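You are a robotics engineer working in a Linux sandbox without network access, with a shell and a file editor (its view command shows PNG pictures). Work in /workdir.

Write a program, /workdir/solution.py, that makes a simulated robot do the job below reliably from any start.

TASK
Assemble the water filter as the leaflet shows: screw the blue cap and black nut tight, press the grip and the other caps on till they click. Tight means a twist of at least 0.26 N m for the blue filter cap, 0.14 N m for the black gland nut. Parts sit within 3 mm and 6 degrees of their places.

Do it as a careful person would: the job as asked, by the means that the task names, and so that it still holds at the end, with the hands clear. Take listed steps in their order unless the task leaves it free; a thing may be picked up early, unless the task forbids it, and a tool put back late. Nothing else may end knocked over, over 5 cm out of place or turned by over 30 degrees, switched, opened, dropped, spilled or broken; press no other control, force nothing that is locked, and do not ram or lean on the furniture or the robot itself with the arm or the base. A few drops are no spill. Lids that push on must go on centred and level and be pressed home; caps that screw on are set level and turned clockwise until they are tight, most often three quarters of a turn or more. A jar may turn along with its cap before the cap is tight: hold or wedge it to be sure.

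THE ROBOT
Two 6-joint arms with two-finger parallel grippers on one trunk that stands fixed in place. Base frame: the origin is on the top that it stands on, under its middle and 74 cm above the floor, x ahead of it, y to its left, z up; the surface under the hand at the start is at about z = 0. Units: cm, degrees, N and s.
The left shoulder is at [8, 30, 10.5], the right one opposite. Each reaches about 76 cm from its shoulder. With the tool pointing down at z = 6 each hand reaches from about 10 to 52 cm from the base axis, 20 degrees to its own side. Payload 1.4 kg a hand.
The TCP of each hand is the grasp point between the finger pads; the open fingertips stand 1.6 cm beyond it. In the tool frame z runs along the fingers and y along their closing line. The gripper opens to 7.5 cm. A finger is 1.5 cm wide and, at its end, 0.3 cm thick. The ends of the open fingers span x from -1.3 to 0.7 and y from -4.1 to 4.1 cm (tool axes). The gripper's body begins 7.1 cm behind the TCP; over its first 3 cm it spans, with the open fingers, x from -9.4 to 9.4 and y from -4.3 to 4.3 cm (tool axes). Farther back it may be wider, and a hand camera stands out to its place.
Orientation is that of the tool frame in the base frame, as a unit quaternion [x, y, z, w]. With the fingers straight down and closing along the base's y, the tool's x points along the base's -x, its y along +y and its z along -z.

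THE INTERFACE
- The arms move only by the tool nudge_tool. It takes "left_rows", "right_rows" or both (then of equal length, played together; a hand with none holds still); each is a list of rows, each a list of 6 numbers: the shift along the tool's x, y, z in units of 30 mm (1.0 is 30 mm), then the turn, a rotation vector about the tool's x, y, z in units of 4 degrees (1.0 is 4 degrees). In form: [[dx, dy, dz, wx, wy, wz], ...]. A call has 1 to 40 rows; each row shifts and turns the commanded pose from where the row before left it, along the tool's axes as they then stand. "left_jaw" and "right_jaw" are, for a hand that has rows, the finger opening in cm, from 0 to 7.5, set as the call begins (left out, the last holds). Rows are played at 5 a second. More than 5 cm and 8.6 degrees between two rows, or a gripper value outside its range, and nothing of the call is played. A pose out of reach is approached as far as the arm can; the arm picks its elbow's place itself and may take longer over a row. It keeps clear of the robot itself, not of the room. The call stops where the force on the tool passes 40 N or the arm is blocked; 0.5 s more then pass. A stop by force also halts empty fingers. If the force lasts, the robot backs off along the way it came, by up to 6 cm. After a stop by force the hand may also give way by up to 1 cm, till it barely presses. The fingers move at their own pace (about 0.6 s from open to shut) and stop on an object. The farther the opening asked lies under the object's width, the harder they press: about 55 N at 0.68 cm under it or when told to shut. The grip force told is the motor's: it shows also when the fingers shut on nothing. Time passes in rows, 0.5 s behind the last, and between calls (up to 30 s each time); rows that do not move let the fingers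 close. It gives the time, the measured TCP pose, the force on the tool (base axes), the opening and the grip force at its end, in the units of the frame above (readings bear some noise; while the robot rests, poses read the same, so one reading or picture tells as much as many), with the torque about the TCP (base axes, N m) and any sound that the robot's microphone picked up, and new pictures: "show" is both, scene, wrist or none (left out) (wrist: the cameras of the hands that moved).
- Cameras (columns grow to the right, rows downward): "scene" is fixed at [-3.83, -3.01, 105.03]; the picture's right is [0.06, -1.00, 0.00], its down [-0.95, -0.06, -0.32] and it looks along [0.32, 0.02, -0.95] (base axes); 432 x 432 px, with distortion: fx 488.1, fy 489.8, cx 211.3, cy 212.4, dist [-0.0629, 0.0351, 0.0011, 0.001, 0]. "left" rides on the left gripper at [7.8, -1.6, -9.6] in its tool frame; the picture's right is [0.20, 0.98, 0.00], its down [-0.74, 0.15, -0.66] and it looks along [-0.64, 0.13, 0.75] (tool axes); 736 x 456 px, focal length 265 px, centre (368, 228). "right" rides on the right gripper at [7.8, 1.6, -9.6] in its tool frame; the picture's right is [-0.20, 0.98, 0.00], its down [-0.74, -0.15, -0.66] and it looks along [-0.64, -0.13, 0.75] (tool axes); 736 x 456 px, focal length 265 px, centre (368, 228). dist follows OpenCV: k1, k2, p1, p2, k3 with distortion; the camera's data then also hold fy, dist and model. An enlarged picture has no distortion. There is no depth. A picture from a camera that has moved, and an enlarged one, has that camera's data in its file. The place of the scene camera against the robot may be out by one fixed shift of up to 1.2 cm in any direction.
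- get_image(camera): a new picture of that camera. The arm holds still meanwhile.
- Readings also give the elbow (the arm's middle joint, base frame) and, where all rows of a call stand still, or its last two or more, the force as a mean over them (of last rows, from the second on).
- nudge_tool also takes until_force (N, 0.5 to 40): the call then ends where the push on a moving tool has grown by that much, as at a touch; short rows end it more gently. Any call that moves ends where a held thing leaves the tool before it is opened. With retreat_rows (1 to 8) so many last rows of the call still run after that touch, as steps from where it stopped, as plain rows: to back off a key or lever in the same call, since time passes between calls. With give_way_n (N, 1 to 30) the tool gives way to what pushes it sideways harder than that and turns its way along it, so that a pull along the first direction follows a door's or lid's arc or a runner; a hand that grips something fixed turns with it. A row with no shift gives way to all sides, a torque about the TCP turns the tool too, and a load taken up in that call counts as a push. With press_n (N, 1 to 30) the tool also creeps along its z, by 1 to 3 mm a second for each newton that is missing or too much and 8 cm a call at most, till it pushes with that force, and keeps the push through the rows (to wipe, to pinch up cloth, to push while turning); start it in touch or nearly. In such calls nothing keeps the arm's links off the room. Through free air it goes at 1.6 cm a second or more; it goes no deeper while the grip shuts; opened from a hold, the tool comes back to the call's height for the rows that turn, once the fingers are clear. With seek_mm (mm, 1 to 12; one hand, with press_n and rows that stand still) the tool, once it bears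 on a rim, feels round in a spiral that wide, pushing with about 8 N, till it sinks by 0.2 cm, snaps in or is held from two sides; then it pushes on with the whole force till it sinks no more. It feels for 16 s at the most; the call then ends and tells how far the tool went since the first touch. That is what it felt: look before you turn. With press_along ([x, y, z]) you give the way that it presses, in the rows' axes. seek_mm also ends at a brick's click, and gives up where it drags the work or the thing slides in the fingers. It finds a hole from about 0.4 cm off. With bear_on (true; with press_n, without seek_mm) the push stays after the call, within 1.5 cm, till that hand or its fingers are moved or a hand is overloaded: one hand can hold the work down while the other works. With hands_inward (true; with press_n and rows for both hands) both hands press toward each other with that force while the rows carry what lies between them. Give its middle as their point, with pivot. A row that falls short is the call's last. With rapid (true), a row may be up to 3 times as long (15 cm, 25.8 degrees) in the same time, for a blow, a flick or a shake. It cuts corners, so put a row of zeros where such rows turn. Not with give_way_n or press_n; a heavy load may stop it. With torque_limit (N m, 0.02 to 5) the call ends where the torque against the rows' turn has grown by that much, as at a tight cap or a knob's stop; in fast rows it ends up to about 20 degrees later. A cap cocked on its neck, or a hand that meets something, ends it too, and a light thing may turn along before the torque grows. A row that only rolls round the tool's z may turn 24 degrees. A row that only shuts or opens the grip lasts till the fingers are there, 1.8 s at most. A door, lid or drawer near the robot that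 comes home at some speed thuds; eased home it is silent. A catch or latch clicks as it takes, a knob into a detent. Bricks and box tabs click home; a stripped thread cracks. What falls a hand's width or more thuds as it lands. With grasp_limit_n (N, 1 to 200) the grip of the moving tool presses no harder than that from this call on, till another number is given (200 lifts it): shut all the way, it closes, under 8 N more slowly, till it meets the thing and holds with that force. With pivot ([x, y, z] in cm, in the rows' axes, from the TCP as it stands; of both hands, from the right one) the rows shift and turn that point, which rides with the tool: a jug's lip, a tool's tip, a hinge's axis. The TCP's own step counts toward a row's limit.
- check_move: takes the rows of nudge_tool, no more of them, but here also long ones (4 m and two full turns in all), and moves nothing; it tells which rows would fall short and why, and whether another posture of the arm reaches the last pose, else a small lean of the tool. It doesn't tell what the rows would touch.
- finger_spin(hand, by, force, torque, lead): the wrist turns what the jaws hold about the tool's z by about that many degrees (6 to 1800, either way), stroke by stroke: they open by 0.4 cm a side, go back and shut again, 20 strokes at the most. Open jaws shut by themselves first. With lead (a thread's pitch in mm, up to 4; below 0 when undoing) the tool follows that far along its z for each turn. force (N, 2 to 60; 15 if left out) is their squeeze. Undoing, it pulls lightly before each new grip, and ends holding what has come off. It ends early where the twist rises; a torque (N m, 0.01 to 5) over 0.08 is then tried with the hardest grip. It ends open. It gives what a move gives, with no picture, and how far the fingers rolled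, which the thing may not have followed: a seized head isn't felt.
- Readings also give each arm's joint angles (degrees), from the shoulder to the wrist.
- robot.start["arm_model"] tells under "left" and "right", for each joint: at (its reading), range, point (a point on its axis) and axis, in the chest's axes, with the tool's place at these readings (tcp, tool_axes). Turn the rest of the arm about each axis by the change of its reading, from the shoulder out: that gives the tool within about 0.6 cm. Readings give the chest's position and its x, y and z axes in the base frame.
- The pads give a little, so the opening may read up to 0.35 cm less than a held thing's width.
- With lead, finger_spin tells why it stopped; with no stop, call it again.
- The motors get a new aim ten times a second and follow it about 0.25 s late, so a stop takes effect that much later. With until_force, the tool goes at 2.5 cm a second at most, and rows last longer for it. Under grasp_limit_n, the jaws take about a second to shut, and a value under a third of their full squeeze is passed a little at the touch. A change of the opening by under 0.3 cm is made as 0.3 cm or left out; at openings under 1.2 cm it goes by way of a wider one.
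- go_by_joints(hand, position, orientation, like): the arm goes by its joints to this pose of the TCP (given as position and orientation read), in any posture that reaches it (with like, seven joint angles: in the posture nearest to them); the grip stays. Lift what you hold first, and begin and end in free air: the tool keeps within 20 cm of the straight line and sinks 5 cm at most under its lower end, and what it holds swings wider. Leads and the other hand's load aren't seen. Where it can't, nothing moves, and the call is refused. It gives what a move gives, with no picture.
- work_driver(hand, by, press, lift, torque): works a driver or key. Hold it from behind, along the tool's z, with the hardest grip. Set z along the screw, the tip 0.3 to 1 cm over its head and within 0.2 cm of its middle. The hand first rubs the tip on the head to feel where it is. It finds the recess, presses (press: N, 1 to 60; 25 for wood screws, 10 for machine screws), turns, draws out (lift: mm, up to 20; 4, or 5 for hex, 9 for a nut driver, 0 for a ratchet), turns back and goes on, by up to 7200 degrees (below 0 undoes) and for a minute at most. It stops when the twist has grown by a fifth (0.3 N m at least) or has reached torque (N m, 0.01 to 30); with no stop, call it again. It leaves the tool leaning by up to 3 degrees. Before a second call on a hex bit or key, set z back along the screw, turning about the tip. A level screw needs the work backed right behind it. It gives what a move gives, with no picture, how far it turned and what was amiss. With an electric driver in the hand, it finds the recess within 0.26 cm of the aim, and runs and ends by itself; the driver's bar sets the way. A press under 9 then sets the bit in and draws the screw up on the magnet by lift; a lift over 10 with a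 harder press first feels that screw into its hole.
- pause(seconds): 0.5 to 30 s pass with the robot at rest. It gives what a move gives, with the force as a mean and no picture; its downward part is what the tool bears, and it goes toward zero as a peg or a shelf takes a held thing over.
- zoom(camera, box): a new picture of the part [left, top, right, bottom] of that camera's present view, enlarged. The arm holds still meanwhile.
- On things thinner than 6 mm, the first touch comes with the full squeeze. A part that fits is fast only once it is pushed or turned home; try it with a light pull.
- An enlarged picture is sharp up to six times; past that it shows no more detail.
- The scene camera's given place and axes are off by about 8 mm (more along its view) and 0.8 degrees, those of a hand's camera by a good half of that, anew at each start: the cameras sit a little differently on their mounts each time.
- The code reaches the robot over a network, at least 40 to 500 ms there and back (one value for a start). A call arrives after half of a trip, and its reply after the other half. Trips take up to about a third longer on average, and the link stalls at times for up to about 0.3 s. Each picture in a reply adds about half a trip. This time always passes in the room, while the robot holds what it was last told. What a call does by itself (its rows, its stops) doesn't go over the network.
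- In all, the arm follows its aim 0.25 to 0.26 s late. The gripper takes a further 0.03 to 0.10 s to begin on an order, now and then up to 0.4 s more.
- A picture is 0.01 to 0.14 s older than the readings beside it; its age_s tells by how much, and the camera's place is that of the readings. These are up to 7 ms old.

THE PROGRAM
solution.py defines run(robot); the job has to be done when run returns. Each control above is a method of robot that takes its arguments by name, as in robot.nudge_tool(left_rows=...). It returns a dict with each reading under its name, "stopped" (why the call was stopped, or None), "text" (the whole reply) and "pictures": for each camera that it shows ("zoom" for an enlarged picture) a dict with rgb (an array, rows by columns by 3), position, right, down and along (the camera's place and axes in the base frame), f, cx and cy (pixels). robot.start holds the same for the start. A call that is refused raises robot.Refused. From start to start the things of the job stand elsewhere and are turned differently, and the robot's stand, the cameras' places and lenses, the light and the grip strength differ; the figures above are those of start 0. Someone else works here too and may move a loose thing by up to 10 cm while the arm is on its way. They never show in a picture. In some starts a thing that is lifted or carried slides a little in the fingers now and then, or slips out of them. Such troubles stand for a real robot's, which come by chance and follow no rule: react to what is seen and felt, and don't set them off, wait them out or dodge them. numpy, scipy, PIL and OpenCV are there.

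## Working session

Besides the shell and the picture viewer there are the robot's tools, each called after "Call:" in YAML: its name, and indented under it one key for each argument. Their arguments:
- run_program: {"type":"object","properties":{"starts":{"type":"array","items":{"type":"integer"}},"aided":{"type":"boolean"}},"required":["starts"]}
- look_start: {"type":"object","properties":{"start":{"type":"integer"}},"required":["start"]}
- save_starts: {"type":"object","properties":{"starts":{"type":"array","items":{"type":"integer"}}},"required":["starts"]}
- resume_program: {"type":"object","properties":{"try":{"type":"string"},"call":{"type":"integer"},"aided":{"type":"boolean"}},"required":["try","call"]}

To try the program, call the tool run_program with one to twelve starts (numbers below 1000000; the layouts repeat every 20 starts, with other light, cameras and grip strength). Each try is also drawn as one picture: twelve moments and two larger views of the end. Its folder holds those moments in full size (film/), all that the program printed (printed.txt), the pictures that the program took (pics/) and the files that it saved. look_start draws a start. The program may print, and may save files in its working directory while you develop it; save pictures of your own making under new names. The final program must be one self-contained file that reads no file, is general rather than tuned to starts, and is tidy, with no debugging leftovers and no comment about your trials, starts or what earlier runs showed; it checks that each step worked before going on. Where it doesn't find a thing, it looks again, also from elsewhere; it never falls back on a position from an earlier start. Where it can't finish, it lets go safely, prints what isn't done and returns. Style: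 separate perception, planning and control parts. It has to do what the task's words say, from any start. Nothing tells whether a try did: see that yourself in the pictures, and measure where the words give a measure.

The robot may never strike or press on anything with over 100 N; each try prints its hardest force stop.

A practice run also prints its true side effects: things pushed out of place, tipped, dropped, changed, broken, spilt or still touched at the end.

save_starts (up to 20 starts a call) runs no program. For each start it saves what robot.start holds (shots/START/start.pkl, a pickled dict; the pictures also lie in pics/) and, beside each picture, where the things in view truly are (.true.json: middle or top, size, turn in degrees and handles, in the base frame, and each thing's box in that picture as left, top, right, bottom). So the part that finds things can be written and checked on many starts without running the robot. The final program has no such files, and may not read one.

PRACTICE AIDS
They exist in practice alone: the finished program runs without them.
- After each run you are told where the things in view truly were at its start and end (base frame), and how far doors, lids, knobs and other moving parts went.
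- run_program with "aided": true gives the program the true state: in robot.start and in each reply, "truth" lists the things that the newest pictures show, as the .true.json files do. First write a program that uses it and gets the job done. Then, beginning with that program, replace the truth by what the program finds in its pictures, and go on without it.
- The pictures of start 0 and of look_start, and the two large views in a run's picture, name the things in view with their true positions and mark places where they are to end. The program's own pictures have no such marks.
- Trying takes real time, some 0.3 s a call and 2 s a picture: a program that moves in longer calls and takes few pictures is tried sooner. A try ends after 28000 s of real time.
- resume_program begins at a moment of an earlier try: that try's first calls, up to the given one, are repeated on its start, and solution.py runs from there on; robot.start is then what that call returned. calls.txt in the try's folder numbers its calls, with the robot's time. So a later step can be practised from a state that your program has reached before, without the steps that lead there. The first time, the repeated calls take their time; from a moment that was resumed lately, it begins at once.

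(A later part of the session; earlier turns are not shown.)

```bash
cd /workdir && cat src/h_eyes.py src/i_moves.py src/f_look.py
```

```text
from src.g_spot import *  # DEV
# =====================================================================================================================
# PERCEPTION: what is known of the bench, and measuring with the hands' cameras
# =====================================================================================================================

class Bench:
    """Where everything is believed to be, in the work frame."""

    def __init__(self):
        self.parts = leaflet_parts()
        self.base = np.eye(4)
        self.leaflet = None
        self.board_found = False
        self.unknown_height = 13.0

    @property
    def furniture(self):
        return [TABLE.at(self.base), POST.at(self.base)] + ([] if self.leaflet is None else [LEAFLET.at(self.leaflet)])

    @property
    def ground(self):
        return [BOARD] + self.furniture[:1] + self.furniture[2:]

    def landmarks(self, without=None):
        return [BOARD, BODY] + [part.thing() for part in self.parts if part.placed and not part.wobbles and part is not without]

    def loose(self, without=None):
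        return [part.thing() for part in self.parts
                if part.T is not None and (part.wobbles or not part.placed) and part is not without]

    def things(self, without=None):
        return self.furniture + (self.landmarks(without) + self.loose(without) if self.board_found else [])

    def obstacles(self, without=None):
        """The things, and the room that things not yet found may take up."""
        unknown = [BACK_OF_TABLE.at(self.base)] if self.leaflet is None else []
        if self.unknown_height:
            unknown.append(Thing([box(OTHER, (12, 80), (-90, 70), (0, self.unknown_height))], self.base))
        return self.things(without) + unknown

    def at_site(self, part):
        return part.upheld and part.T is not None and norm(part.T[:2, 3] - part.site) < 2

    def mouth(self, part):
        """The middle of the opening, or of the pin's end, that takes the part."""
        if part.onto is None:
            return np.r_[part.site, part.entry]
        return apply(part.onto.T, UP * part.onto.height)


class Eyes:
    def __init__(self, rig, bench):
        self.rig, self.bench = rig, bench

    def hands(self, without=None):
        arms = self.rig.arms.values()
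        return [arm.hand() for arm in arms] + [arm.held.thing(arm.carried()) for arm in arms if arm.held not in (None, without)]

    def others(self, part):
        return self.bench.things(part) + self.hands(part)

    def find_mount(self, arm):
        """Measures where the camera sits, from the look of its own fingers."""
        tips = apply(arm.T, [(0, s * (arm.gap / 2 + 1), z) for s in (1, -1) for z in (2.5, -3)])
        views = [self.rig.picture(arm), self.rig.picture(arm, zoom_box(arm, tips, 0.6))]
        for view in views:
            view.T, view.labels = arm.told_mount, np.uint8(np.where(cv2.blur(view.rgb, (3, 3)).max(2) < 90, DARK, OTHER))
        scenes, fits = [(view, [Thing([PALM])]) for view in views], []
        for seed, shift in enumerate(sorted(itertools.product((0, 1.3, -1.3), repeat=3), key=norm)):
            fingers = Thing(hand_solids(arm.gap), pose(shift))
            fits.append(Fit([fingers], scenes[:1], shift, spread(0.6, 0.5)).search(seed).refine())
            fit = max(fits, key=lambda each: each.score)
            if seed > 2 and fit.support > 0.62:
                break
        fit.scenes = scenes
        fit.refine((4, 3, 2, 1.5, 1.2))
        arm.mount = inv(fit.T) @ arm.told_mount
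        DBG("mount", arm.side, fit)  # DBG
        return fit.support > 0.45

    def board_fit(self, arm, view, tries, slack=1.0):
        prior = arm.pose_doubt() * 1.5 + spread(0.05 * slack, 0.1 * slack)
        scene = (view, self.bench.furniture + self.bench.loose() + self.hands())
        return best_fit(self.bench.landmarks(), [scene], arm.T[:3, 3], prior, tries, 0.7)

    def locate(self, arm, tries=3):
        """Takes a whole picture, and learns from the board in it where the hand truly is."""
        view = self.rig.picture(arm)
        fit = self.board_fit(arm, view, tries)
        DBG("locate", arm.side, fit)  # DBG
        arm.located = fit.support > (0.5 if fit.count > 50 else 0.72) and fit.count > 20
        if not arm.located and fit.points > 120:
            fit = self.board_fit(arm, view, 8, 14)
            DBG("relocate", arm.side, fit)  # DBG
            arm.located = fit.support > 0.6 and fit.count > 80
            arm.doubt = arm.doubt + 0.3 * arm.first_doubt * arm.located
        if arm.located:
            arm.learn(inv(fit.motion) @ arm.T, fit.prior, fit.cov)
            view.T = arm.T @ arm.mount
        return view

    def close_up(self, arm, points, pad=0.8):
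        return self.rig.picture(arm, zoom_box(arm, points, pad))

    def examine(self, arm, part, view, pixel, least):
        """Takes a close look at what a whole view shows at a pixel. Returns the part's pose, if it is the part."""
        things = self.bench.things(part)
        poses = rest_poses(part, view, pixel, things)
        if part.T is not None:
            poses.insert(0, (part.T, BOARD_TOP * (apply(part.T, part.corners)[:, 2].min() > BOARD_TOP / 2)))
        if not poses:
            return None
        close = self.close_up(arm, [part.middle(T) for T, _ in poses], math.hypot(part.radius, part.height / 2) + 0.8)
        fit = make_out(part, (close, self.others(part)), poses, things)
        DBG("examine", part.name, fit)  # DBG
        LOG("   made out", part.middle(fit.T), tilt(fit.T) / DEG)  # DBG
        return fit.T if convincing(part, fit, least) else None

    def recognise(self, arm, part, view):
        """Makes out anew how a loose part lies, from near by. Returns whether it is still there."""
        mark = apply(part.T, UP * (part.marks[-1] if part.marks else part.height / 2))
        part.T = self.examine(arm, part, view, view.project(mark), 0.6)
        return part.T is not None

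    def refit(self, arm, part):
        """Measures a part that should be about where it was. Returns whether it is there."""
        view = self.close_up(arm, apply(part.T, part.corners), 1.3)
        level = tilt(part.T) < 3 * DEG
        prior = part_spread(part.T, (0.4, 0.4, 0.1 if level else 0.3), 0.7 if level else 3)
        fit = part_fit(part, part.T, [(view, self.others(part))], part.middle(), prior)
        DBG("refit", part.name, fit)  # DBG
        part.T = fit.T if fit.support > 0.5 else None
        return part.T is not None

    def in_hand(self, arm, slack):
        """Measures anew how the held part sits in the fingers."""
        part = arm.held
        view = self.close_up(arm, apply(arm.carried(), part.corners))
        turn = frame_change(arm.T[:3, :3])
        prior = turn @ spread((0.25, 0.05, 0.25), (1, 4, 1)) @ turn.T * slack ** 2
        fit = part_fit(part, arm.T @ part.centred(part.in_hand), [(view, self.others(part))], apply(arm.T, PAD), prior)
        DBG("inhand", part.name, fit)  # DBG
        if fit.support > 0.45:
            part.in_hand = inv(arm.T) @ fit.T
        return fit.support > 0.45

    def at_work(self, arms, part, T):
        """Close views of a part at the pose T and of what takes it, each squared with the assembly's own edges."""
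        mouth, onto = self.bench.mouth(part), part.onto
        reach = 2.6 if part.site == BIG else 1.7
        rim = np.array([(*np.add(part.site, (x, y)), z) for x in (-reach, reach) for y in (-reach, reach)
                        for z in (mouth[2], min(mouth[2], RIM + 1.5 * (part.site == BIG)) - 2)])
        corners = apply(T, part.corners)
        points = np.vstack([rim, corners[corners[:, 2] > rim[:, 2].min()]])
        views = []
        for arm in arms:
            view = self.close_up(arm, points, 0.5)
            scene = (view, self.bench.furniture + self.bench.loose(part) + self.hands(part) + [part.thing(T)])
            fit = best_fit(self.bench.landmarks(part), [scene], mouth, spread(0.12, 0.25))
            DBG("square", arm.side, fit)  # DBG
            if fit.support > 0.35:
                view.T = inv(fit.motion) @ view.T
            views.append(view)
        if onto is not None and onto.wobbles and T[2, 3] > part.entry:
            others = self.bench.things(onto) + self.hands(part) + [part.thing(T)]
            fit = part_fit(onto, onto.T, [(view, others) for view in views], onto.T[:3, 3], part_spread(onto.T, 0.02, 3), 4)
            DBG("pin", onto.name, fit)  # DBG
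            if fit.support > 0.4:
                onto.T = fit.T
        return [(view, self.others(part)) for view in views]

    def compare(self, holder, watchers, slack=1.0):
        """Measures the held part against what takes it, from all these cameras. Returns its pose, or None."""
        part = holder.held
        scenes = self.at_work([holder] + watchers, part, holder.carried())
        hand = scenes[0][0].T @ inv(holder.mount)
        T = hand @ part.centred(inv(hand) @ holder.carried())
        for doubt, enough in ((slack, 0.4), (4.0, 0.5)):
            prior = part_spread(T, (0.2 * doubt, 0.04, 0.2 * doubt), 2 * doubt)
            prior[:3, :3] = hand[:3, :3] @ prior[:3, :3] @ hand[:3, :3].T
            fit = part_fit(part, T, scenes, apply(hand, PAD), prior)
            DBG("compare", part.name, fit)  # DBG
            if fit.support > enough:
                part.in_hand = inv(holder.T) @ fit.T
                return fit.T
        return None

    def inspect(self, arms, part, guess):
        """Measures a part that was put in its place and let go. Returns its pose, or None."""
        scenes = self.at_work(arms, part, guess)
        if part.wobbles:
            fit = part_fit(part, guess, scenes, guess[:3, 3], part_spread(guess, (0.04, 0.04, 0.7), 3), 5)
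        else:
            prior = part_spread(guess, (0.15, 0.15, 0.5), 6 if part.wall else 2)
            fit = part_fit(part, guess, scenes, apply(guess, UP * part.height * 0.8), prior, 4)
        DBG("inspect", part.name, fit)  # DBG
        return fit.T if fit.support > 0.4 else None
from src.h_eyes import *  # DEV
# =====================================================================================================================
# CONTROL: getting about
# =====================================================================================================================

PARKED = np.radians([(outward, -15, 95, 65, 90, 0) for outward in (0, -30, -55)])
ARMS_APART = 1.5


class Mover:
    def __init__(self, rig, bench, eyes):
        self.rig, self.bench, self.eyes = rig, bench, eyes
        self.seeds = itertools.count()

    def other_balls(self, arm):
        other = self.rig.other(arm)
        return other.balls(other.q[None])[0] + (0, 0, 0, ARMS_APART)

    def room(self, arm, gap=None):
        return clearance(arm.balls(arm.q[None], gap), self.bench.obstacles())[0]

    def get_clear(self, arm):
        """Draws the hand straight back from whatever it is close to. A held part is lifted straight out."""
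        if arm.held is None and arm.grip > 8:
            self.rig.jaw(arm, arm.gap + RELEASE_ROOM + 0.4)
        way = way_out(arm, arm.q, self.bench.obstacles())
        if len(way) > 1:
            self.rig.follow(arm, way[1:], 1.5, 4.0)

    def travel(self, arm, q, shoo=True):
        """Takes the arm to a posture round all that is in the way, slowly where it is tight. Returns whether it found a way."""
        other, things = self.rig.other(arm), self.bench.obstacles()
        way_in = way_out(arm, q, things)[::-1]
        balls = arm.balls(way_in[[0, -1]])
        if shoo and clearance(balls, [], self.other_balls(arm)).min() < 3:
            self.park(other, balls.reshape(-1, 4))
        if clearance(arm.balls(way_in), things, self.other_balls(arm)).min() < 0.05:
            return False
        self.get_clear(arm)
        path = find_path(arm, way_in[0], things, self.other_balls(arm))
        if path is None:
            return shoo and self.travel(other, PARKED[-1], False) and self.travel(arm, q, False)
        pace = np.clip(clearance(arm.balls(path), things) / 4, 0.45, 1) * (1 if arm.held is None else 0.75)
        stopped = self.rig.follow(arm, path, 4.2 * pace, 7.8 * pace)
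        if len(way_in) > 1 and not stopped and np.abs(arm.q - way_in[0]).max() < 5 * DEG:
            stopped = self.rig.follow(arm, way_in[1:], 1.5, 4.0)
        if stopped or np.abs(arm.q - q).max() > 5 * DEG:
            raise Trouble(f"the {arm.side} arm was held up on its way: {stopped}")
        return True

    def park(self, arm, keep_off=None):
        """Takes the arm up out of the way, and as far outward as it takes to keep off the other arm or these balls."""
        room = clearance(arm.balls(PARKED), [], self.other_balls(arm) if keep_off is None else keep_off)
        q = PARKED[np.minimum(room, 5).argmax()]
        return np.abs(arm.q - q).max() < 3 * DEG or self.travel(arm, q, False)

    def go(self, arm, T, jaw=None):
        """Takes the hand to a pose. The fingers get the opening `jaw` in free air, before they leave."""
        if jaw is not None and abs(min(jaw, 7.5) - arm.gap) > 0.3:
            self.get_clear(arm)
            if min(self.room(arm, gap) for gap in np.linspace(arm.gap, min(jaw, 7.5), 4)) < 0.4:
                self.park(arm)
            self.rig.jaw(arm, jaw)
        q, leeway = arm.postures(T[None])
        if leeway[0] < 0 or not self.travel(arm, q[0]):
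            raise Trouble(f"the {arm.side} arm finds no way")

    def settle(self, arm, goal, point, tolerance=0.07, tries=3):
        """Moves straight to the goal, and takes up what friction leaves over at a point of the tool."""
        for _ in range(tries):
            self.rig.straight(arm, goal, 1.0, 3.0)
            miss = twist_between(arm.T, goal, apply(arm.T, point))
            LOG("settle", miss[:3], miss[3:] / DEG, arm.force)  # DBG
            if norm(miss[:3]) < tolerance and norm(miss[3:]) < 0.8 * DEG:
                break

    def look_at(self, arm, points, distance, elevation, screens, cost=None, keep_off=None):
        """Takes the arm to where its camera sees the points well past the screens. Returns whether there is such a place."""
        target = np.mean(points, axis=0)
        q, cameras = viewpoints(arm, target, distance, elevation, 5000, next(self.seeds))
        camera = arm.T @ arm.mount
        seen = apply(inv(camera), target)
        if (distance[0] < seen[2] < distance[1] and norm(seen[:2] / seen[2] - (0, -0.35)) < 0.45
                and elevation[0] < 90 - angle(camera[:3, 3] - target, UP) / DEG < elevation[1]):
            q, cameras = np.vstack([q, arm.q]), np.vstack([cameras, camera[None]])
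        eyes = cameras[:, :3, 3]
        costs = 0.25 * np.abs(q - arm.q).sum(1) - 0.5 * np.all(q == arm.q, axis=1) + (0 if cost is None else cost(eyes))
        rated = []
        for k in np.argsort(costs)[:400]:
            if len(rated) > 3 and costs[k] > min(rated)[0]:
                break
            if clearance(arm.balls(q[k][None]), self.bench.obstacles(), keep_off)[0] > 2.0:
                hidden = np.mean(cast(screens, eyes[k], unit(points - eyes[k]))[0] < np.linalg.norm(points - eyes[k], axis=1) - 0.3)
                if hidden < 0.8:
                    rated.append((costs[k] + 4 * hidden, k))
        for _, k in sorted(rated)[:5]:
            if np.all(q[k] == arm.q) or self.travel(arm, q[k], keep_off is None):
                return True
        return False
from src.e_motion import *  # DEV
# =====================================================================================================================
# PLANNING: places to look from
# =====================================================================================================================

FOCAL, PICTURE = 265.0, np.array([736, 456])


def viewpoints(arm, target, distance, elevation, count=1200, seed=0, pixels=((250, 90), (490, 170))):
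    """Reachable postures from which the hand's camera has the target in the free part of its picture."""
    rng = np.random.default_rng(seed)
    bearing, rise = rng.uniform(0, 2 * math.pi, count), rng.uniform(*elevation, count) * DEG
    back = np.c_[np.cos(bearing) * np.cos(rise), np.sin(bearing) * np.cos(rise), np.sin(rise)]
    sight = unit(np.c_[(rng.uniform(*pixels, (count, 2)) - PICTURE / 2) / FOCAL, np.ones(count)])
    aim = Rotation.from_rotvec(unit(np.cross(sight, -back)) * np.arccos(np.clip(-(sight * back).sum(1), -1, 1))[:, None])
    cameras = np.tile(np.eye(4), (count, 1, 1))
    cameras[:, :3, :3] = (Rotation.from_rotvec(back * rng.uniform(0, 2 * math.pi, (count, 1))) * aim).as_matrix()
    cameras[:, :3, 3] = target + back * rng.uniform(*distance, (count, 1))
    q, leeway = arm.postures(cameras @ inv(arm.mount))
    return q[leeway > 3 * DEG], cameras[leeway > 3 * DEG]


def zoom_box(arm, points, pad=1.0, most=5.5):
    """The box of the arm's picture that holds these points with a margin (cm), or None if that is most of it."""
    q = apply(inv(arm.T @ arm.mount), points)
    q[:, 2] = np.maximum(q[:, 2], 2)
    pixels, margin = q[:, :2] / q[:, 2:] * FOCAL + PICTURE / 2, pad * FOCAL / q[:, 2:]
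    low, high = np.clip((pixels - margin).min(0), 0, PICTURE), np.clip((pixels + margin).max(0), 0, PICTURE)
    share = max(((high - low) / PICTURE).max(), 1 / most)
    if share > 0.85:
        return None
    corner = np.clip((low + high - share * PICTURE) / 2, 0, (1 - share) * PICTURE)
    return [*corner, *(corner + share * PICTURE)]
```

```bash
cd /workdir && cat src/k_skills.py src/j_find.py; grep -n "seated\|TROUBLE" runs/026_start503/dbg.txt | tail -20
```

```text
from src.j_find import *  # DEV
# =====================================================================================================================
# CONTROL: taking a part and putting it in its place
# =====================================================================================================================

LEAD = 0.26 / (2 * math.pi)   # of both threads, cm for each radian
TWIST_NOISE = 0.2             # N m that the joints' friction may add to the reading


class Fitter:
    def __init__(self, rig, bench, eyes, mover):
        self.rig, self.bench, self.eyes, self.mover = rig, bench, eyes, mover
        self.arms = list(rig.arms.values())

    def aim_at(self, part, plan):
        """Stands off from the part and measures it with the hand's own camera. Returns the hand's pose for the grasp."""
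        arm, hand = plan.arm, plan.hand
        self.mover.go(arm, backed_off(hand, STANDOFF), part.width + JAW_ROOM)
        view = self.eyes.locate(arm)
        for attempt in range(0 if part.mirror else 3):
            part.last_seen = part.middle()
            if not (self.eyes.refit(arm, part) if part.upheld or attempt else self.eyes.recognise(arm, part, view)):
                raise Trouble(f"the {part.name} isn't seen where it was")
            flip = part.reversible and part.T[:3, 2] @ (hand @ plan.in_hand)[:3, 2] < 0
            part.T = part.flipped(part.T) if flip else part.T
            T = aligned(hand @ plan.in_hand, part.T[:3, 3], part.T[:3, 2])
            change, hand = twist_between(hand, T @ inv(plan.in_hand)), T @ inv(plan.in_hand)
            if (norm(change[:3]) > 2.5 or norm(change[3:]) > 15 * DEG
                    or handling_scores(arm, part, T[None], plan.in_hand, self.bench.obstacles(part))[0] == -np.inf):
                return None
            if norm(backed_off(hand, STANDOFF)[:3, 3] - arm.T[:3, 3]) < 0.6:
                break
            self.rig.straight(arm, backed_off(hand, STANDOFF))
        return hand

    def take(self, part, plan):
        """Takes the part up, unless it turns out to lie so that the plan won't do."""
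        arm = plan.arm
        part.misses.append(plan.hand)
        hand = self.aim_at(part, plan)
        if hand is None:
            part.misses.pop()
            return
        if self.rig.straight(arm, hand, 1.0, 3.0, until_force=18):
            self.rig.straight(arm, backed_off(hand, STANDOFF))
            raise Trouble(f"the fingers were stopped on their way to the {part.name}")
        self.mover.settle(arm, hand, PAD, 0.12)
        self.rig.play(arm, [STILL] * 6, 0, grasp_limit_n=part.squeeze)
        LOG("gripped", arm.gap, arm.grip, arm.force)  # DBG
        if not arm.holds(part):
            self.rig.jaw(arm, part.width + JAW_ROOM)
            self.rig.straight(arm, backed_off(arm.T, STANDOFF))
            raise Trouble(f"the fingers missed the {part.name}")
        part.in_hand = between_pads(part, inv(arm.T) @ part.T, plan.in_hand)
        lift = max(3.0, part.over + HOVER - part.T[2, 3]) if self.bench.at_site(part) else 3.0
        arm.held, part.T, part.placed = part, None, False
        self.rig.straight(arm, raised(arm.T, lift), 0.8)
        self.check_hold(arm)
        part.misses = []
        if not part.mirror:
            self.eyes.in_hand(arm, 1.0)
        LOG("lifted", arm.gap, arm.grip, twist_between(plan.in_hand, aligned(plan.in_hand, part.in_hand[:3, 3], part.in_hand[:3, 2]), PAD))  # DBG

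    def check_hold(self, arm):
        if not arm.holds(arm.held):
            raise Trouble(f"the {arm.held.name} has slipped out")

    def let_go(self, arm):
        part = arm.held
        part.T = arm.carried()
        self.rig.jaw(arm, part.width + (0.6 if part.wall else RELEASE_ROOM))
        arm.held = None
        self.rig.straight(arm, raised(arm.T, 2.5) if part.wall else backed_off(arm.T, 3.0))

    def set_down(self, arm):
        """Puts the held part on a free spot, from where it can be taken in a better way."""
        part, things = arm.held, self.bench.obstacles()
        _, T, settled = setting_plan(self.arms, arm, part, part.in_hand, things)
        if T is None:
            T = settled = any_setting(arm, part, part.in_hand, things)
        if T is None:
            raise Trouble(f"there is nowhere to put the {part.name} down")
        LOG("SET DOWN", part.middle(T), tilt(T) / DEG, tilt(settled) / DEG)  # DBG
        hand = T @ inv(part.in_hand)
        self.mover.go(arm, raised(hand, 2.5))
        self.check_hold(arm)
        self.eyes.locate(arm)
        if not part.mirror:
            self.eyes.in_hand(arm, 1.5)
        sunk = apply(T, part.corners)[:, 2].min() - apply(hand @ part.in_hand, part.corners)[:, 2].min()
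        self.mover.settle(arm, raised(hand, sunk + 0.6), PAD, 0.12, 2)
        self.lower(arm, arm.carried()[2, 3] - 0.65)
        self.let_go(arm)
        part.T, part.upheld = settled, False

    def bring(self, arm):
        """Carries the part over its place, and has the other hand watch from the side. Returns the watchers."""
        part = arm.held
        scores = fitting_scores(arm, part, part.in_hand, self.bench.obstacles())
        if scores.max() == -np.inf:
            raise Trouble(f"the {part.name} can't be put in as it is held")
        mouth = self.bench.mouth(part)
        over = pose((*mouth[:2], part.over + HOVER)) @ SPINS[scores.argmax()] @ inv(part.in_hand)
        self.mover.go(arm, raised(over, 0.8))
        self.check_hold(arm)
        self.eyes.locate(arm)
        return [] if part.mirror else self.watch(arm, mouth, raised(over, part.entry + 0.4 - part.over - HOVER))

    def watch(self, arm, mouth, hand):
        part, watcher = arm.held, self.rig.other(arm)
        own = unit(((hand @ arm.mount)[:3, 3] - mouth)[:2])
        low = raised(hand, release_height(part, part.in_hand) - part.entry - 0.4)
        sweep = arm.balls(arm.postures(np.array([arm.T, hand, low, backed_off(hand, 3)]))[0]).reshape(-1, 4)
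        ring = apply(hand @ part.in_hand, [(part.radius * math.cos(a), part.radius * math.sin(a), z)
                                           for a in np.arange(12) * 30 * DEG for z in (0, min(part.height, 2))])
        screens = [BODY, arm.hand().at(hand)] + self.bench.loose() + [
            p.thing() for p in self.bench.parts if p.placed and p.site != part.site]

        def cost(eyes):
            sight = unit(eyes - mouth)
            return 3 * (unit(sight[:, :2]) @ own) ** 2 + 2 * sight[:, 2] ** 2 + 0.04 * np.linalg.norm(eyes - mouth, axis=1)

        if not self.mover.look_at(watcher, ring, (17, 48), (8, 65), screens, cost, sweep):
            return []
        self.eyes.locate(watcher)
        LOG("watcher", (watcher.T @ watcher.mount)[:3, 3] - mouth, "own", own)  # DBG
        return [watcher]

    def upright_at(self, arm, foot):
        """The hand's pose that holds its part upright with the foot there."""
        return aligned(arm.carried(), foot) @ inv(arm.held.in_hand)

    def line_up(self, arm, watchers, z, slack=1.5, over=None):
        """Corrects the held part's pose till the cameras show it upright and in line with what takes it."""
        part = arm.held
        for attempt in range(6):
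            aim = self.bench.mouth(part)[:2] if over is None else over
            self.mover.settle(arm, self.upright_at(arm, np.r_[aim, z]), part.in_hand[:3, 3], 0.08, 2)
            self.check_hold(arm)
            T = self.eyes.compare(arm, watchers, slack if attempt == 0 else 0.7)
            if T is None:
                raise Trouble(f"the {part.name} can't be seen in the hand")
            aim = self.bench.mouth(part)[:2] if over is None else over
            LOG("line_up", T[:3, 3] - np.r_[aim, z], swing(UP, T[:3, 2]) / DEG)  # DBG
            if norm(T[:2, 3] - aim) < 0.09 + 0.02 * attempt and tilt(T) < (1.2 + 0.3 * attempt) * DEG and abs(T[2, 3] - z) < 0.25:
                return
        raise Trouble(f"the {part.name} won't line up")

    def lower(self, arm, z):
        """Lowers the held part straight down, softly. Returns whether its foot got to that height."""
        goal = raised(arm.T, z - arm.carried()[2, 3])
        stopped = self.rig.straight(arm, goal, 0.5, until_force=18)
        short = arm.T[2, 3] - goal[2, 3]
        LOG("lower", z, "short", short, stopped, arm.force)  # DBG
        if stopped or short > 0.3:
            self.rig.through(arm, [raised(arm.T, 0.1)], bearing=True)
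            return False
        return True

    def enter(self, arm, watchers):
        """Gets the foot of the part into, or over, what takes it."""
        part = arm.held
        low = part.rest or release_height(part, part.in_hand)
        for _ in range(4):
            self.line_up(arm, watchers, part.entry + 0.4)
            z = max(low, part.entry - 0.7)
            if self.lower(arm, z):
                T = self.eyes.compare(arm, watchers)
                LOG("entered", None if T is None else (T[:3, 3] - np.r_[self.bench.mouth(part)[:2], z], swing(UP, T[:3, 2]) / DEG))  # DBG
                if T is not None and T[2, 3] < z + 0.35 and norm(T[:2, 3] - self.bench.mouth(part)[:2]) < 0.3 and tilt(T) < 5 * DEG:
                    return
            self.rig.straight(arm, raised(arm.T, part.entry + 0.8 - min(z, arm.carried()[2, 3])))
        raise Trouble(f"the {part.name} won't go in")

    def put_in(self, arm):
        """Puts the held part in its place. A part that clicks is pressed home; a screw cap is left on its thread."""
        part, watchers = arm.held, self.bring(arm)
        low = part.rest or release_height(part, part.in_hand)
        if part.mirror:
            self.mover.settle(arm, self.upright_at(arm, np.r_[part.site, low]), PAD, 0.1)
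            self.check_hold(arm)
        elif part.wall:
            self.line_up(arm, watchers, part.entry + 0.4)
            self.line_up(arm, watchers, low - 0.1, 0.7)
        else:
            self.enter(arm, watchers)
            if part.onto is not None and part.onto.wobbles and part.finish == "screw":
                part.onto.T = pose((*part.site, part.onto.T[2, 3]))
                self.line_up(arm, watchers, RIM + 0.4, 1.0, np.array(part.site))
            if arm.carried()[2, 3] > low + 0.5:
                self.rig.straight(arm, self.upright_at(arm, np.r_[self.bench.mouth(part)[:2], low + 0.3]), 0.8, until_force=18)
            self.lower(arm, low)
        if part.finish == "click":
            part.fast = self.press(arm, 24)
        self.let_go(arm)
        part.upheld = True
        return watchers

    def press(self, arm, force, travel=1.2):
        """Presses down, a little more each time, up to that force and while the wrist holds. Returns whether it clicked."""
        hand = arm.T
        for depth in np.arange(0.3, 4.3, 0.3):
            if self.rig.clicked or norm(twist_between(hand, arm.T)[3:]) > 3.5 * DEG:
                break
            stopped = self.rig.through(arm, [raised(hand, -depth)], bearing=True)
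            LOG("press", depth, hand[2, 3] - arm.T[2, 3], arm.force, stopped)  # DBG
            if stopped or arm.force[2] > force or hand[2, 3] - arm.T[2, 3] > travel + 0.04 * max(arm.force[2], 0):
                break
        self.rig.through(arm, [raised(arm.T, 0.1)], bearing=True)
        return self.rig.clicked

    def push(self, part):
        """Presses on top of a part that is in its place but not home, with the fingertips. Returns the arm."""
        plan = pushing_plan(self.arms, part, self.bench.obstacles(part))
        if not plan:
            raise Trouble(f"no hand can press on the {part.name}")
        arm = plan.arm
        part.misses.append(plan.hand)
        self.mover.go(arm, raised(plan.hand, 3), part.straddle)
        self.eyes.locate(arm)
        self.mover.settle(arm, raised(plan.hand, 0.3), TIP, 0.1)
        self.rig.straight(arm, plan.hand, 0.5)
        travel = max((plan.hand @ plan.in_hand)[2, 3] - part.seat + 0.9, 1.2)
        part.fast = self.press(arm, 32 if part.finish == "click" else 11, travel)
        self.rig.straight(arm, raised(plan.hand, 3))
        return arm

    def screw(self, part):
        """Turns a cap that lies on its thread clockwise, stroke by stroke, till it is tight."""
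        plan, reach = stroke_plan(self.arms, part, self.bench.obstacles(part))
        if not plan:
            raise Trouble(f"no hand can turn the {part.name}")
        arm, centre = plan.arm, np.r_[part.site, part.rest]
        LOG("strokes", arm.side, tilt(inv(plan.in_hand) @ pose(R=rot(X * math.pi))) / DEG, reach / DEG)  # DBG
        self.mover.park(self.rig.other(arm))
        self.mover.go(arm, backed_off(plan.hand, 2.5), part.width + RELEASE_ROOM + 0.4)
        self.eyes.locate(arm)
        stalls = 0
        for count in range(math.ceil(4.5 * 2 * math.pi / reach)):
            sunk = min(max(part.turned - math.pi, 0) * LEAD, part.rest - part.seat)
            start = raised(plan.hand, -sunk)
            self.mover.settle(arm, start, PAD, 0.12, 2)
            self.rig.play(arm, [STILL] * 3, 0, grasp_limit_n=200)
            held = arm.holds(part)
            done, twist = self.stroke(arm, part, raised(start, -0.15), centre, reach) if held else (0.0, 0.0)
            part.turned, stalls = part.turned + done, stalls + (done < reach / 2)
            LOG("stroke", done / DEG, part.turned / DEG, twist, arm.gap, (arm.T @ plan.in_hand)[:3, 3])  # DBG
            self.rig.jaw(arm, part.width + RELEASE_ROOM + 0.4)
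            part.fast = twist > part.twist + TWIST_NOISE
            if part.fast or stalls > 2 or not held:
                break
            if count == 0:
                self.eyes.locate(arm)
            self.rig.through(arm, arc(arc(start, centre, -done)[-1], centre, done), 4.0, 7.6)
        self.rig.straight(arm, backed_off(arm.T, 2.5))
        return arm

    def stroke(self, arm, part, start, centre, reach):
        """One clockwise stroke. Returns how far the hand turned, and the twist that the cap then bore at rest."""
        def progress():
            return (twist_between(arm.T, start)[5] + 20 * DEG) % (2 * math.pi) - 20 * DEG

        def way(begin, end):
            return arc(arc(start, centre, -begin, -begin * LEAD)[-1], centre, begin - end, (begin - end) * LEAD)

        stopped = self.rig.through(arm, way(0, reach), 2.0, 6.0, bearing=True, torque_limit=0.2)
        begun, aim, twist = progress(), progress(), 0.0
        LOG("   turn", aim / DEG, arm.twist_on(centre), arm.force, bool(stopped))  # DBG
        for _ in range(16 if stopped else 0):
            if twist > part.twist + 1.6 * TWIST_NOISE or aim > reach + 6 * DEG or (twist < 0.12 and aim > begun + 9 * DEG):
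                break
            step = (2.5 if twist < part.twist + 0.08 else 1.6) * DEG
            stopped = self.rig.through(arm, way(aim, aim + step), bearing=True)
            aim, twist = aim + step, max(twist, arm.twist_on(centre))
            LOG("   tighten", aim / DEG, progress() / DEG, arm.twist_on(centre), arm.force, stopped)  # DBG
            if stopped:
                break
        self.rig.through(arm, [arm.T], bearing=True)
        return progress(), twist
from src.i_moves import *  # DEV
# =====================================================================================================================
# PERCEPTION: looking round for the board, the leaflet and the parts
# =====================================================================================================================

class Finder:
    PLACES = np.array([(12, 12), (12, -10), (12, 38), (12, -34), (-7, 38), (-8, -34), (-7, 16), (-8, -12)], float)

    def __init__(self, rig, bench, eyes, mover):
        self.rig, self.bench, self.eyes, self.mover = rig, bench, eyes, mover
        self.arms = list(rig.arms.values())
        self.stations = []

    def wake(self):
        """Lifts both hands off the table, and measures where their cameras sit."""
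        rows = [[0, 0, -0.5, 0, 0, 0]] + [[0, 0, -0.5, 0, -1, 0]] * 4
        self.rig.call("nudge_tool", left_rows=rows, right_rows=rows)
        for arm in self.arms:
            for x in (30, 38, 24):
                if self.eyes.find_mount(arm):
                    break
                self.mover.look_at(arm, np.array([(x, 30 if arm.side == "left" else -30, 0)]), (30, 40), (58, 88), [])

    def set_base(self, base, doubt):
        self.bench.base = base
        for arm in self.arms:
            arm.set_work(base, doubt, doubt)

    def find_board(self):
        for x, y in ((34, 12), (30, 6), (38, 18), (34, 22)):
            for arm, side in zip(self.arms, (1, -1)):
                self.mover.look_at(arm, apply(self.bench.base, [(x, side * y, 0)]), (34, 44), (58, 88), [])
            views = [self.rig.picture(arm) for arm in self.arms]
            middle = board_guess([(view, self.eyes.hands()) for view in views])
            guesses = [pose((3, 0, 0)) @ inv(middle @ pose(R=rot(UP * flip))) @ self.bench.base for flip in (0, math.pi)]
            scores = []
            for base in guesses:
                self.set_base(base, 0 if scores else 1.5)
                for arm, view in zip(self.arms, views):
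                    view.T = arm.T @ arm.mount
                scores.append(sum(self.eyes.board_fit(arm, view, 4).score for arm, view in zip(self.arms, views)))
            self.set_base(guesses[np.argmax(scores)], 0)
            LOG("board", inv(self.bench.base)[:3, 3], scores)  # DBG
            views = [self.eyes.locate(arm, 8) for arm in self.arms]
            if all(arm.located for arm in self.arms):
                self.bench.board_found = True
                for arm, view in zip(self.arms, views):
                    arm.gains = white_balance(view, self.eyes.hands())
                return
        raise Trouble("the board with the pump body can't be found")

    def staleness(self, eyes):
        return sum(3 * np.exp(-(np.linalg.norm(eyes - eye, axis=1) / 10) ** 2) for eye in self.stations)

    def overlook(self, place, elevation=(58, 88)):
        """Brings a camera over a place, from where none has looked yet. Returns its arm, or None."""
        for arm in self.arms[::1 if place[1] > 0 else -1]:
            if self.mover.look_at(arm, np.r_[place, 0][None], (28, 40), elevation, [], self.staleness):
                self.stations.append((arm.T @ arm.mount)[:3, 3])
                return arm
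        return None

    def look_over(self, part, T):
        """Brings a camera to a fresh, near view of a part at the pose T. Returns a list of the arm that has it."""
        top = apply(T, part.corners)
        top = top[top[:, 2] > top[:, 2].max() - 0.5]
        for arm in self.arms[::1 if len(self.stations) % 2 else -1]:
            if self.mover.look_at(arm, top, (16, 30), (22, 55), self.bench.things(part), self.staleness):
                self.stations.append((arm.T @ arm.mount)[:3, 3])
                self.eyes.locate(arm)
                return [arm]
        return []

    def find_leaflet(self):
        scenes = []
        for place in self.PLACES[:4]:
            arm = self.overlook(place)
            if arm is not None:
                scenes.append((self.eyes.locate(arm), self.eyes.hands() + [BOARD, BODY]))
            if len(scenes) > 1:
                fit = leaflet_fit(scenes)
                DBG("leaflet", "", fit)  # DBG
                self.bench.leaflet = fit.T if fit.support > 0.5 else None
                if fit.support > 0.65:
                    break

    def scan(self, arm, parts):
        """Looks for the parts in what the arm's camera now shows."""
        view, ground = self.eyes.locate(arm), None
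        links = self.mover.other_balls(arm)[:12]
        for part in sorted(parts, key=lambda each: -each.radius):
            if ground is None:
                ground = open_ground(view, self.bench.ground, self.bench.landmarks()[1:] + self.bench.loose() + self.eyes.hands())
            pixels = [pixel for pixel in patches(view, part, ground)
                      if apply(inv(self.bench.base), view.on_level(pixel, 1))[0] > 12
                      and np.all(np.linalg.norm(np.cross(links[:, :3] - view.eye, view.rays(pixel)), axis=1) > links[:, 3])]
            for pixel in pixels[:3]:
                part.T, part.upheld = self.eyes.examine(arm, part, view, pixel, 0.78), False
                if part.T is not None:
                    LOG("FOUND", part.name, part.middle(), tilt(part.T) / DEG)  # DBG
                    ground = None
                    break

    def search(self, parts, arms=(), near=None, rounds=3):
        """Looks for parts from where these arms are, then round a point, then all over the table, ever more from the side."""
        def missing():
            return [part for part in parts if part.T is None]

        for arm in arms:
            if missing():
                self.scan(arm, missing())
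        places = np.roll(self.PLACES, -2, axis=0)
        if near is not None:
            self.stations = []
            places = np.vstack([near[:2], near[:2], places[np.argsort(np.linalg.norm(places - near[:2], axis=1))]])
        for elevation, place in itertools.product(((58, 88), (42, 70), (35, 88))[:rounds], places):
            if not missing():
                break
            arm = self.overlook(place, elevation)
            if arm is not None:
                self.scan(arm, missing())

    def survey(self):
        self.wake()
        self.find_board()
        self.find_leaflet()
        self.search(self.bench.parts, self.arms, rounds=2)
        self.bench.unknown_height = 0
```

```bash
cd /workdir && cat m6.py; cat m5.py; tail -30 runs/026_start503/dbg.txt; ls runs/026_start500 runs/026_start503
```

```text
def run(robot):
    F=Job(Logged(robot)); Logged.most=260; AIDED(F); P={p.name:p for p in F.bench.parts}; ball=P['valve ball']
    def peep(tag,arms):
        for arm in arms:
            pts=apply(pose((*PUMP,ball.seat)),ball.corners); pts=pts[abs(pts[:,2]-4.0)<.3]
            if F.mover.look_at(arm,pts,(22,32),(86.5,90),[BODY]):
                F.eyes.locate(arm)
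                v=F.eyes.close_up(arm,np.array([(*PUMP,4.0),(*PUMP,11)]),1.8)
                LOG('peep',tag,arm.side,v.eye)
                _pk.dump((tag,arm.side,v.rgb,v.f,v.centre,v.T,v.gains),open(f'peep_{tag}.pkl','wb'))
                return arm
            LOG('no view',arm.side)
    peep('empty',F.arms)
    if START%4==3:
        p=P['piston']; F.pick(p); F.pick(p) if all(a.held is None for a in F.arms) else None
        arm=F.last_arm; w=F.fitter.put_in(arm)
        for z in (4.8,3.3): T=F.eyes.inspect([arm]+w,p,pose((*PUMP,z))); LOG('piston',None if T is None else T[:3,3])
        F.leave(); return
    F.fit(ball); peep('ball',F.arms); LOG('END')
_run=run; SETBACKS=Exception
def run(robot):
    _run(Logged(robot)); LOG('END')
[30 41s 1m] settle [-0.05 -0.03  0.  ] [-0.03  0.22 -0.  ] [ 3.2 -2.   1.5]
[31 41s 1m]     square left [0.05 0.03 0.04] [-0.09 -0.05  0.07] sup 0.91 604 sc 1.1
[32 41s 1m]     square right [-0.04 -0.03  0.01] [ 0.03 -0.13  0.13] sup 0.9 375 sc 0.91
[32 41s 1m]     compare piston [-0.07  0.02  0.05] [0.48 0.67 0.  ] sup 0.69 211 sc 0.85
[32 41s 1m] line_up [-0.09  0.07  0.07] [ 0.49  0.48 -0.  ]
[33 43s 1m] settle [ 0.16 -0.03  0.03] [-0.06 -0.5   0.14] [ 3.3 -4.1  3. ]
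[34 44s 1m] settle [0.07 0.11 0.04] [ 0.21 -0.1   0.26] [-2.1  2.5 -2.1]
[35 44s 1m]     square left [0.12 0.07 0.01] [-0.03 -0.09  0.16] sup 0.92 605 sc 1.1
[36 44s 1m]     square right [-0.03 -0.04  0.  ] [ 0.03 -0.12  0.11] sup 0.89 360 sc 0.88
[36 44s 1m]     compare piston [-0.04 -0.01  0.08] [-0.08 -0.02  0.  ] sup 0.77 250 sc 0.86
[36 44s 1m] line_up [-0.09 -0.16  0.06] [-0.29  0.1   0.  ]
[37 46s 1m] settle [0.06 0.04 0.  ] [ 0.21  0.19 -0.14] [ 2.5 -2.9  3.1]
[38 46s 1m]     square left [0.12 0.11 0.  ] [-0.02 -0.13  0.18] sup 0.91 598 sc 1.09
[39 46s 1m]     square right [-0.04 -0.04  0.01] [ 0.03 -0.13  0.11] sup 0.9 371 sc 0.88
[39 46s 1m]     compare piston [-0.   -0.05  0.01] [-0.   0.1 -0. ] sup 0.77 251 sc 0.85
[39 46s 1m] line_up [-0.03 -0.06  0.  ] [-0.23 -0.12  0.  ]
[40 49s 1m] lower 10.3 short 0.02 None [ 2.6 -3.1  1.8]
[41 49s 1m]     square left [ 0.11  0.11 -0.  ] [-0.01 -0.1   0.22] sup 0.91 621 sc 1.09
[42 49s 1m]     square right [-0.03 -0.04  0.01] [ 0.02 -0.16  0.13] sup 0.89 356 sc 0.9
[42 49s 1m]     compare piston [-0.03 -0.02  0.01] [ 0.02 -0.    0.  ] sup 0.89 242 sc 0.89
[42 49s 1m] entered (array([-0.01, -0.02, -0.01]), array([-0.12, -0.08,  0.  ]))
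[44 54s 2m] lower 4.8 short -0.1 None [ 2.4 -1.7  1.5]
[47 57s 2m]     square left [0.13 0.17 0.03] [ 0.03 -0.14  0.22] sup 0.88 704 sc 1.01
[48 57s 2m]     square right [-0.03 -0.06  0.  ] [ 0.03 -0.18  0.1 ] sup 0.8 342 sc 0.91
[48 57s 2m]     inspect piston [ 0.01 -0.   -0.76] [ 0.11  0.09 -0.  ] sup 0.98 136 sc 1.02
[48 57s 2m] piston [0.01 1.8  4.04]
[49 57s 2m]     square left [0.12 0.17 0.03] [ 0.   -0.17  0.23] sup 0.84 687 sc 0.93
[50 57s 2m]     square right [-0.02 -0.05  0.  ] [ 0.04 -0.16  0.1 ] sup 0.78 340 sc 0.91
[50 57s 2m]     inspect piston [-0.    0.    0.74] [0.14 0.14 0.  ] sup 0.97 113 sc 1.16
[50 57s 2m] piston [-0.    1.8   4.04]
runs/026_start500:
calls.txt
dbg
dbg.txt
film
film.png
log.stream
pics
printed.txt
solution.py

runs/026_start503:
calls.txt
dbg
dbg.txt
film
film.png
log.stream
pics
printed.txt
scenes.stream
solution.py
```

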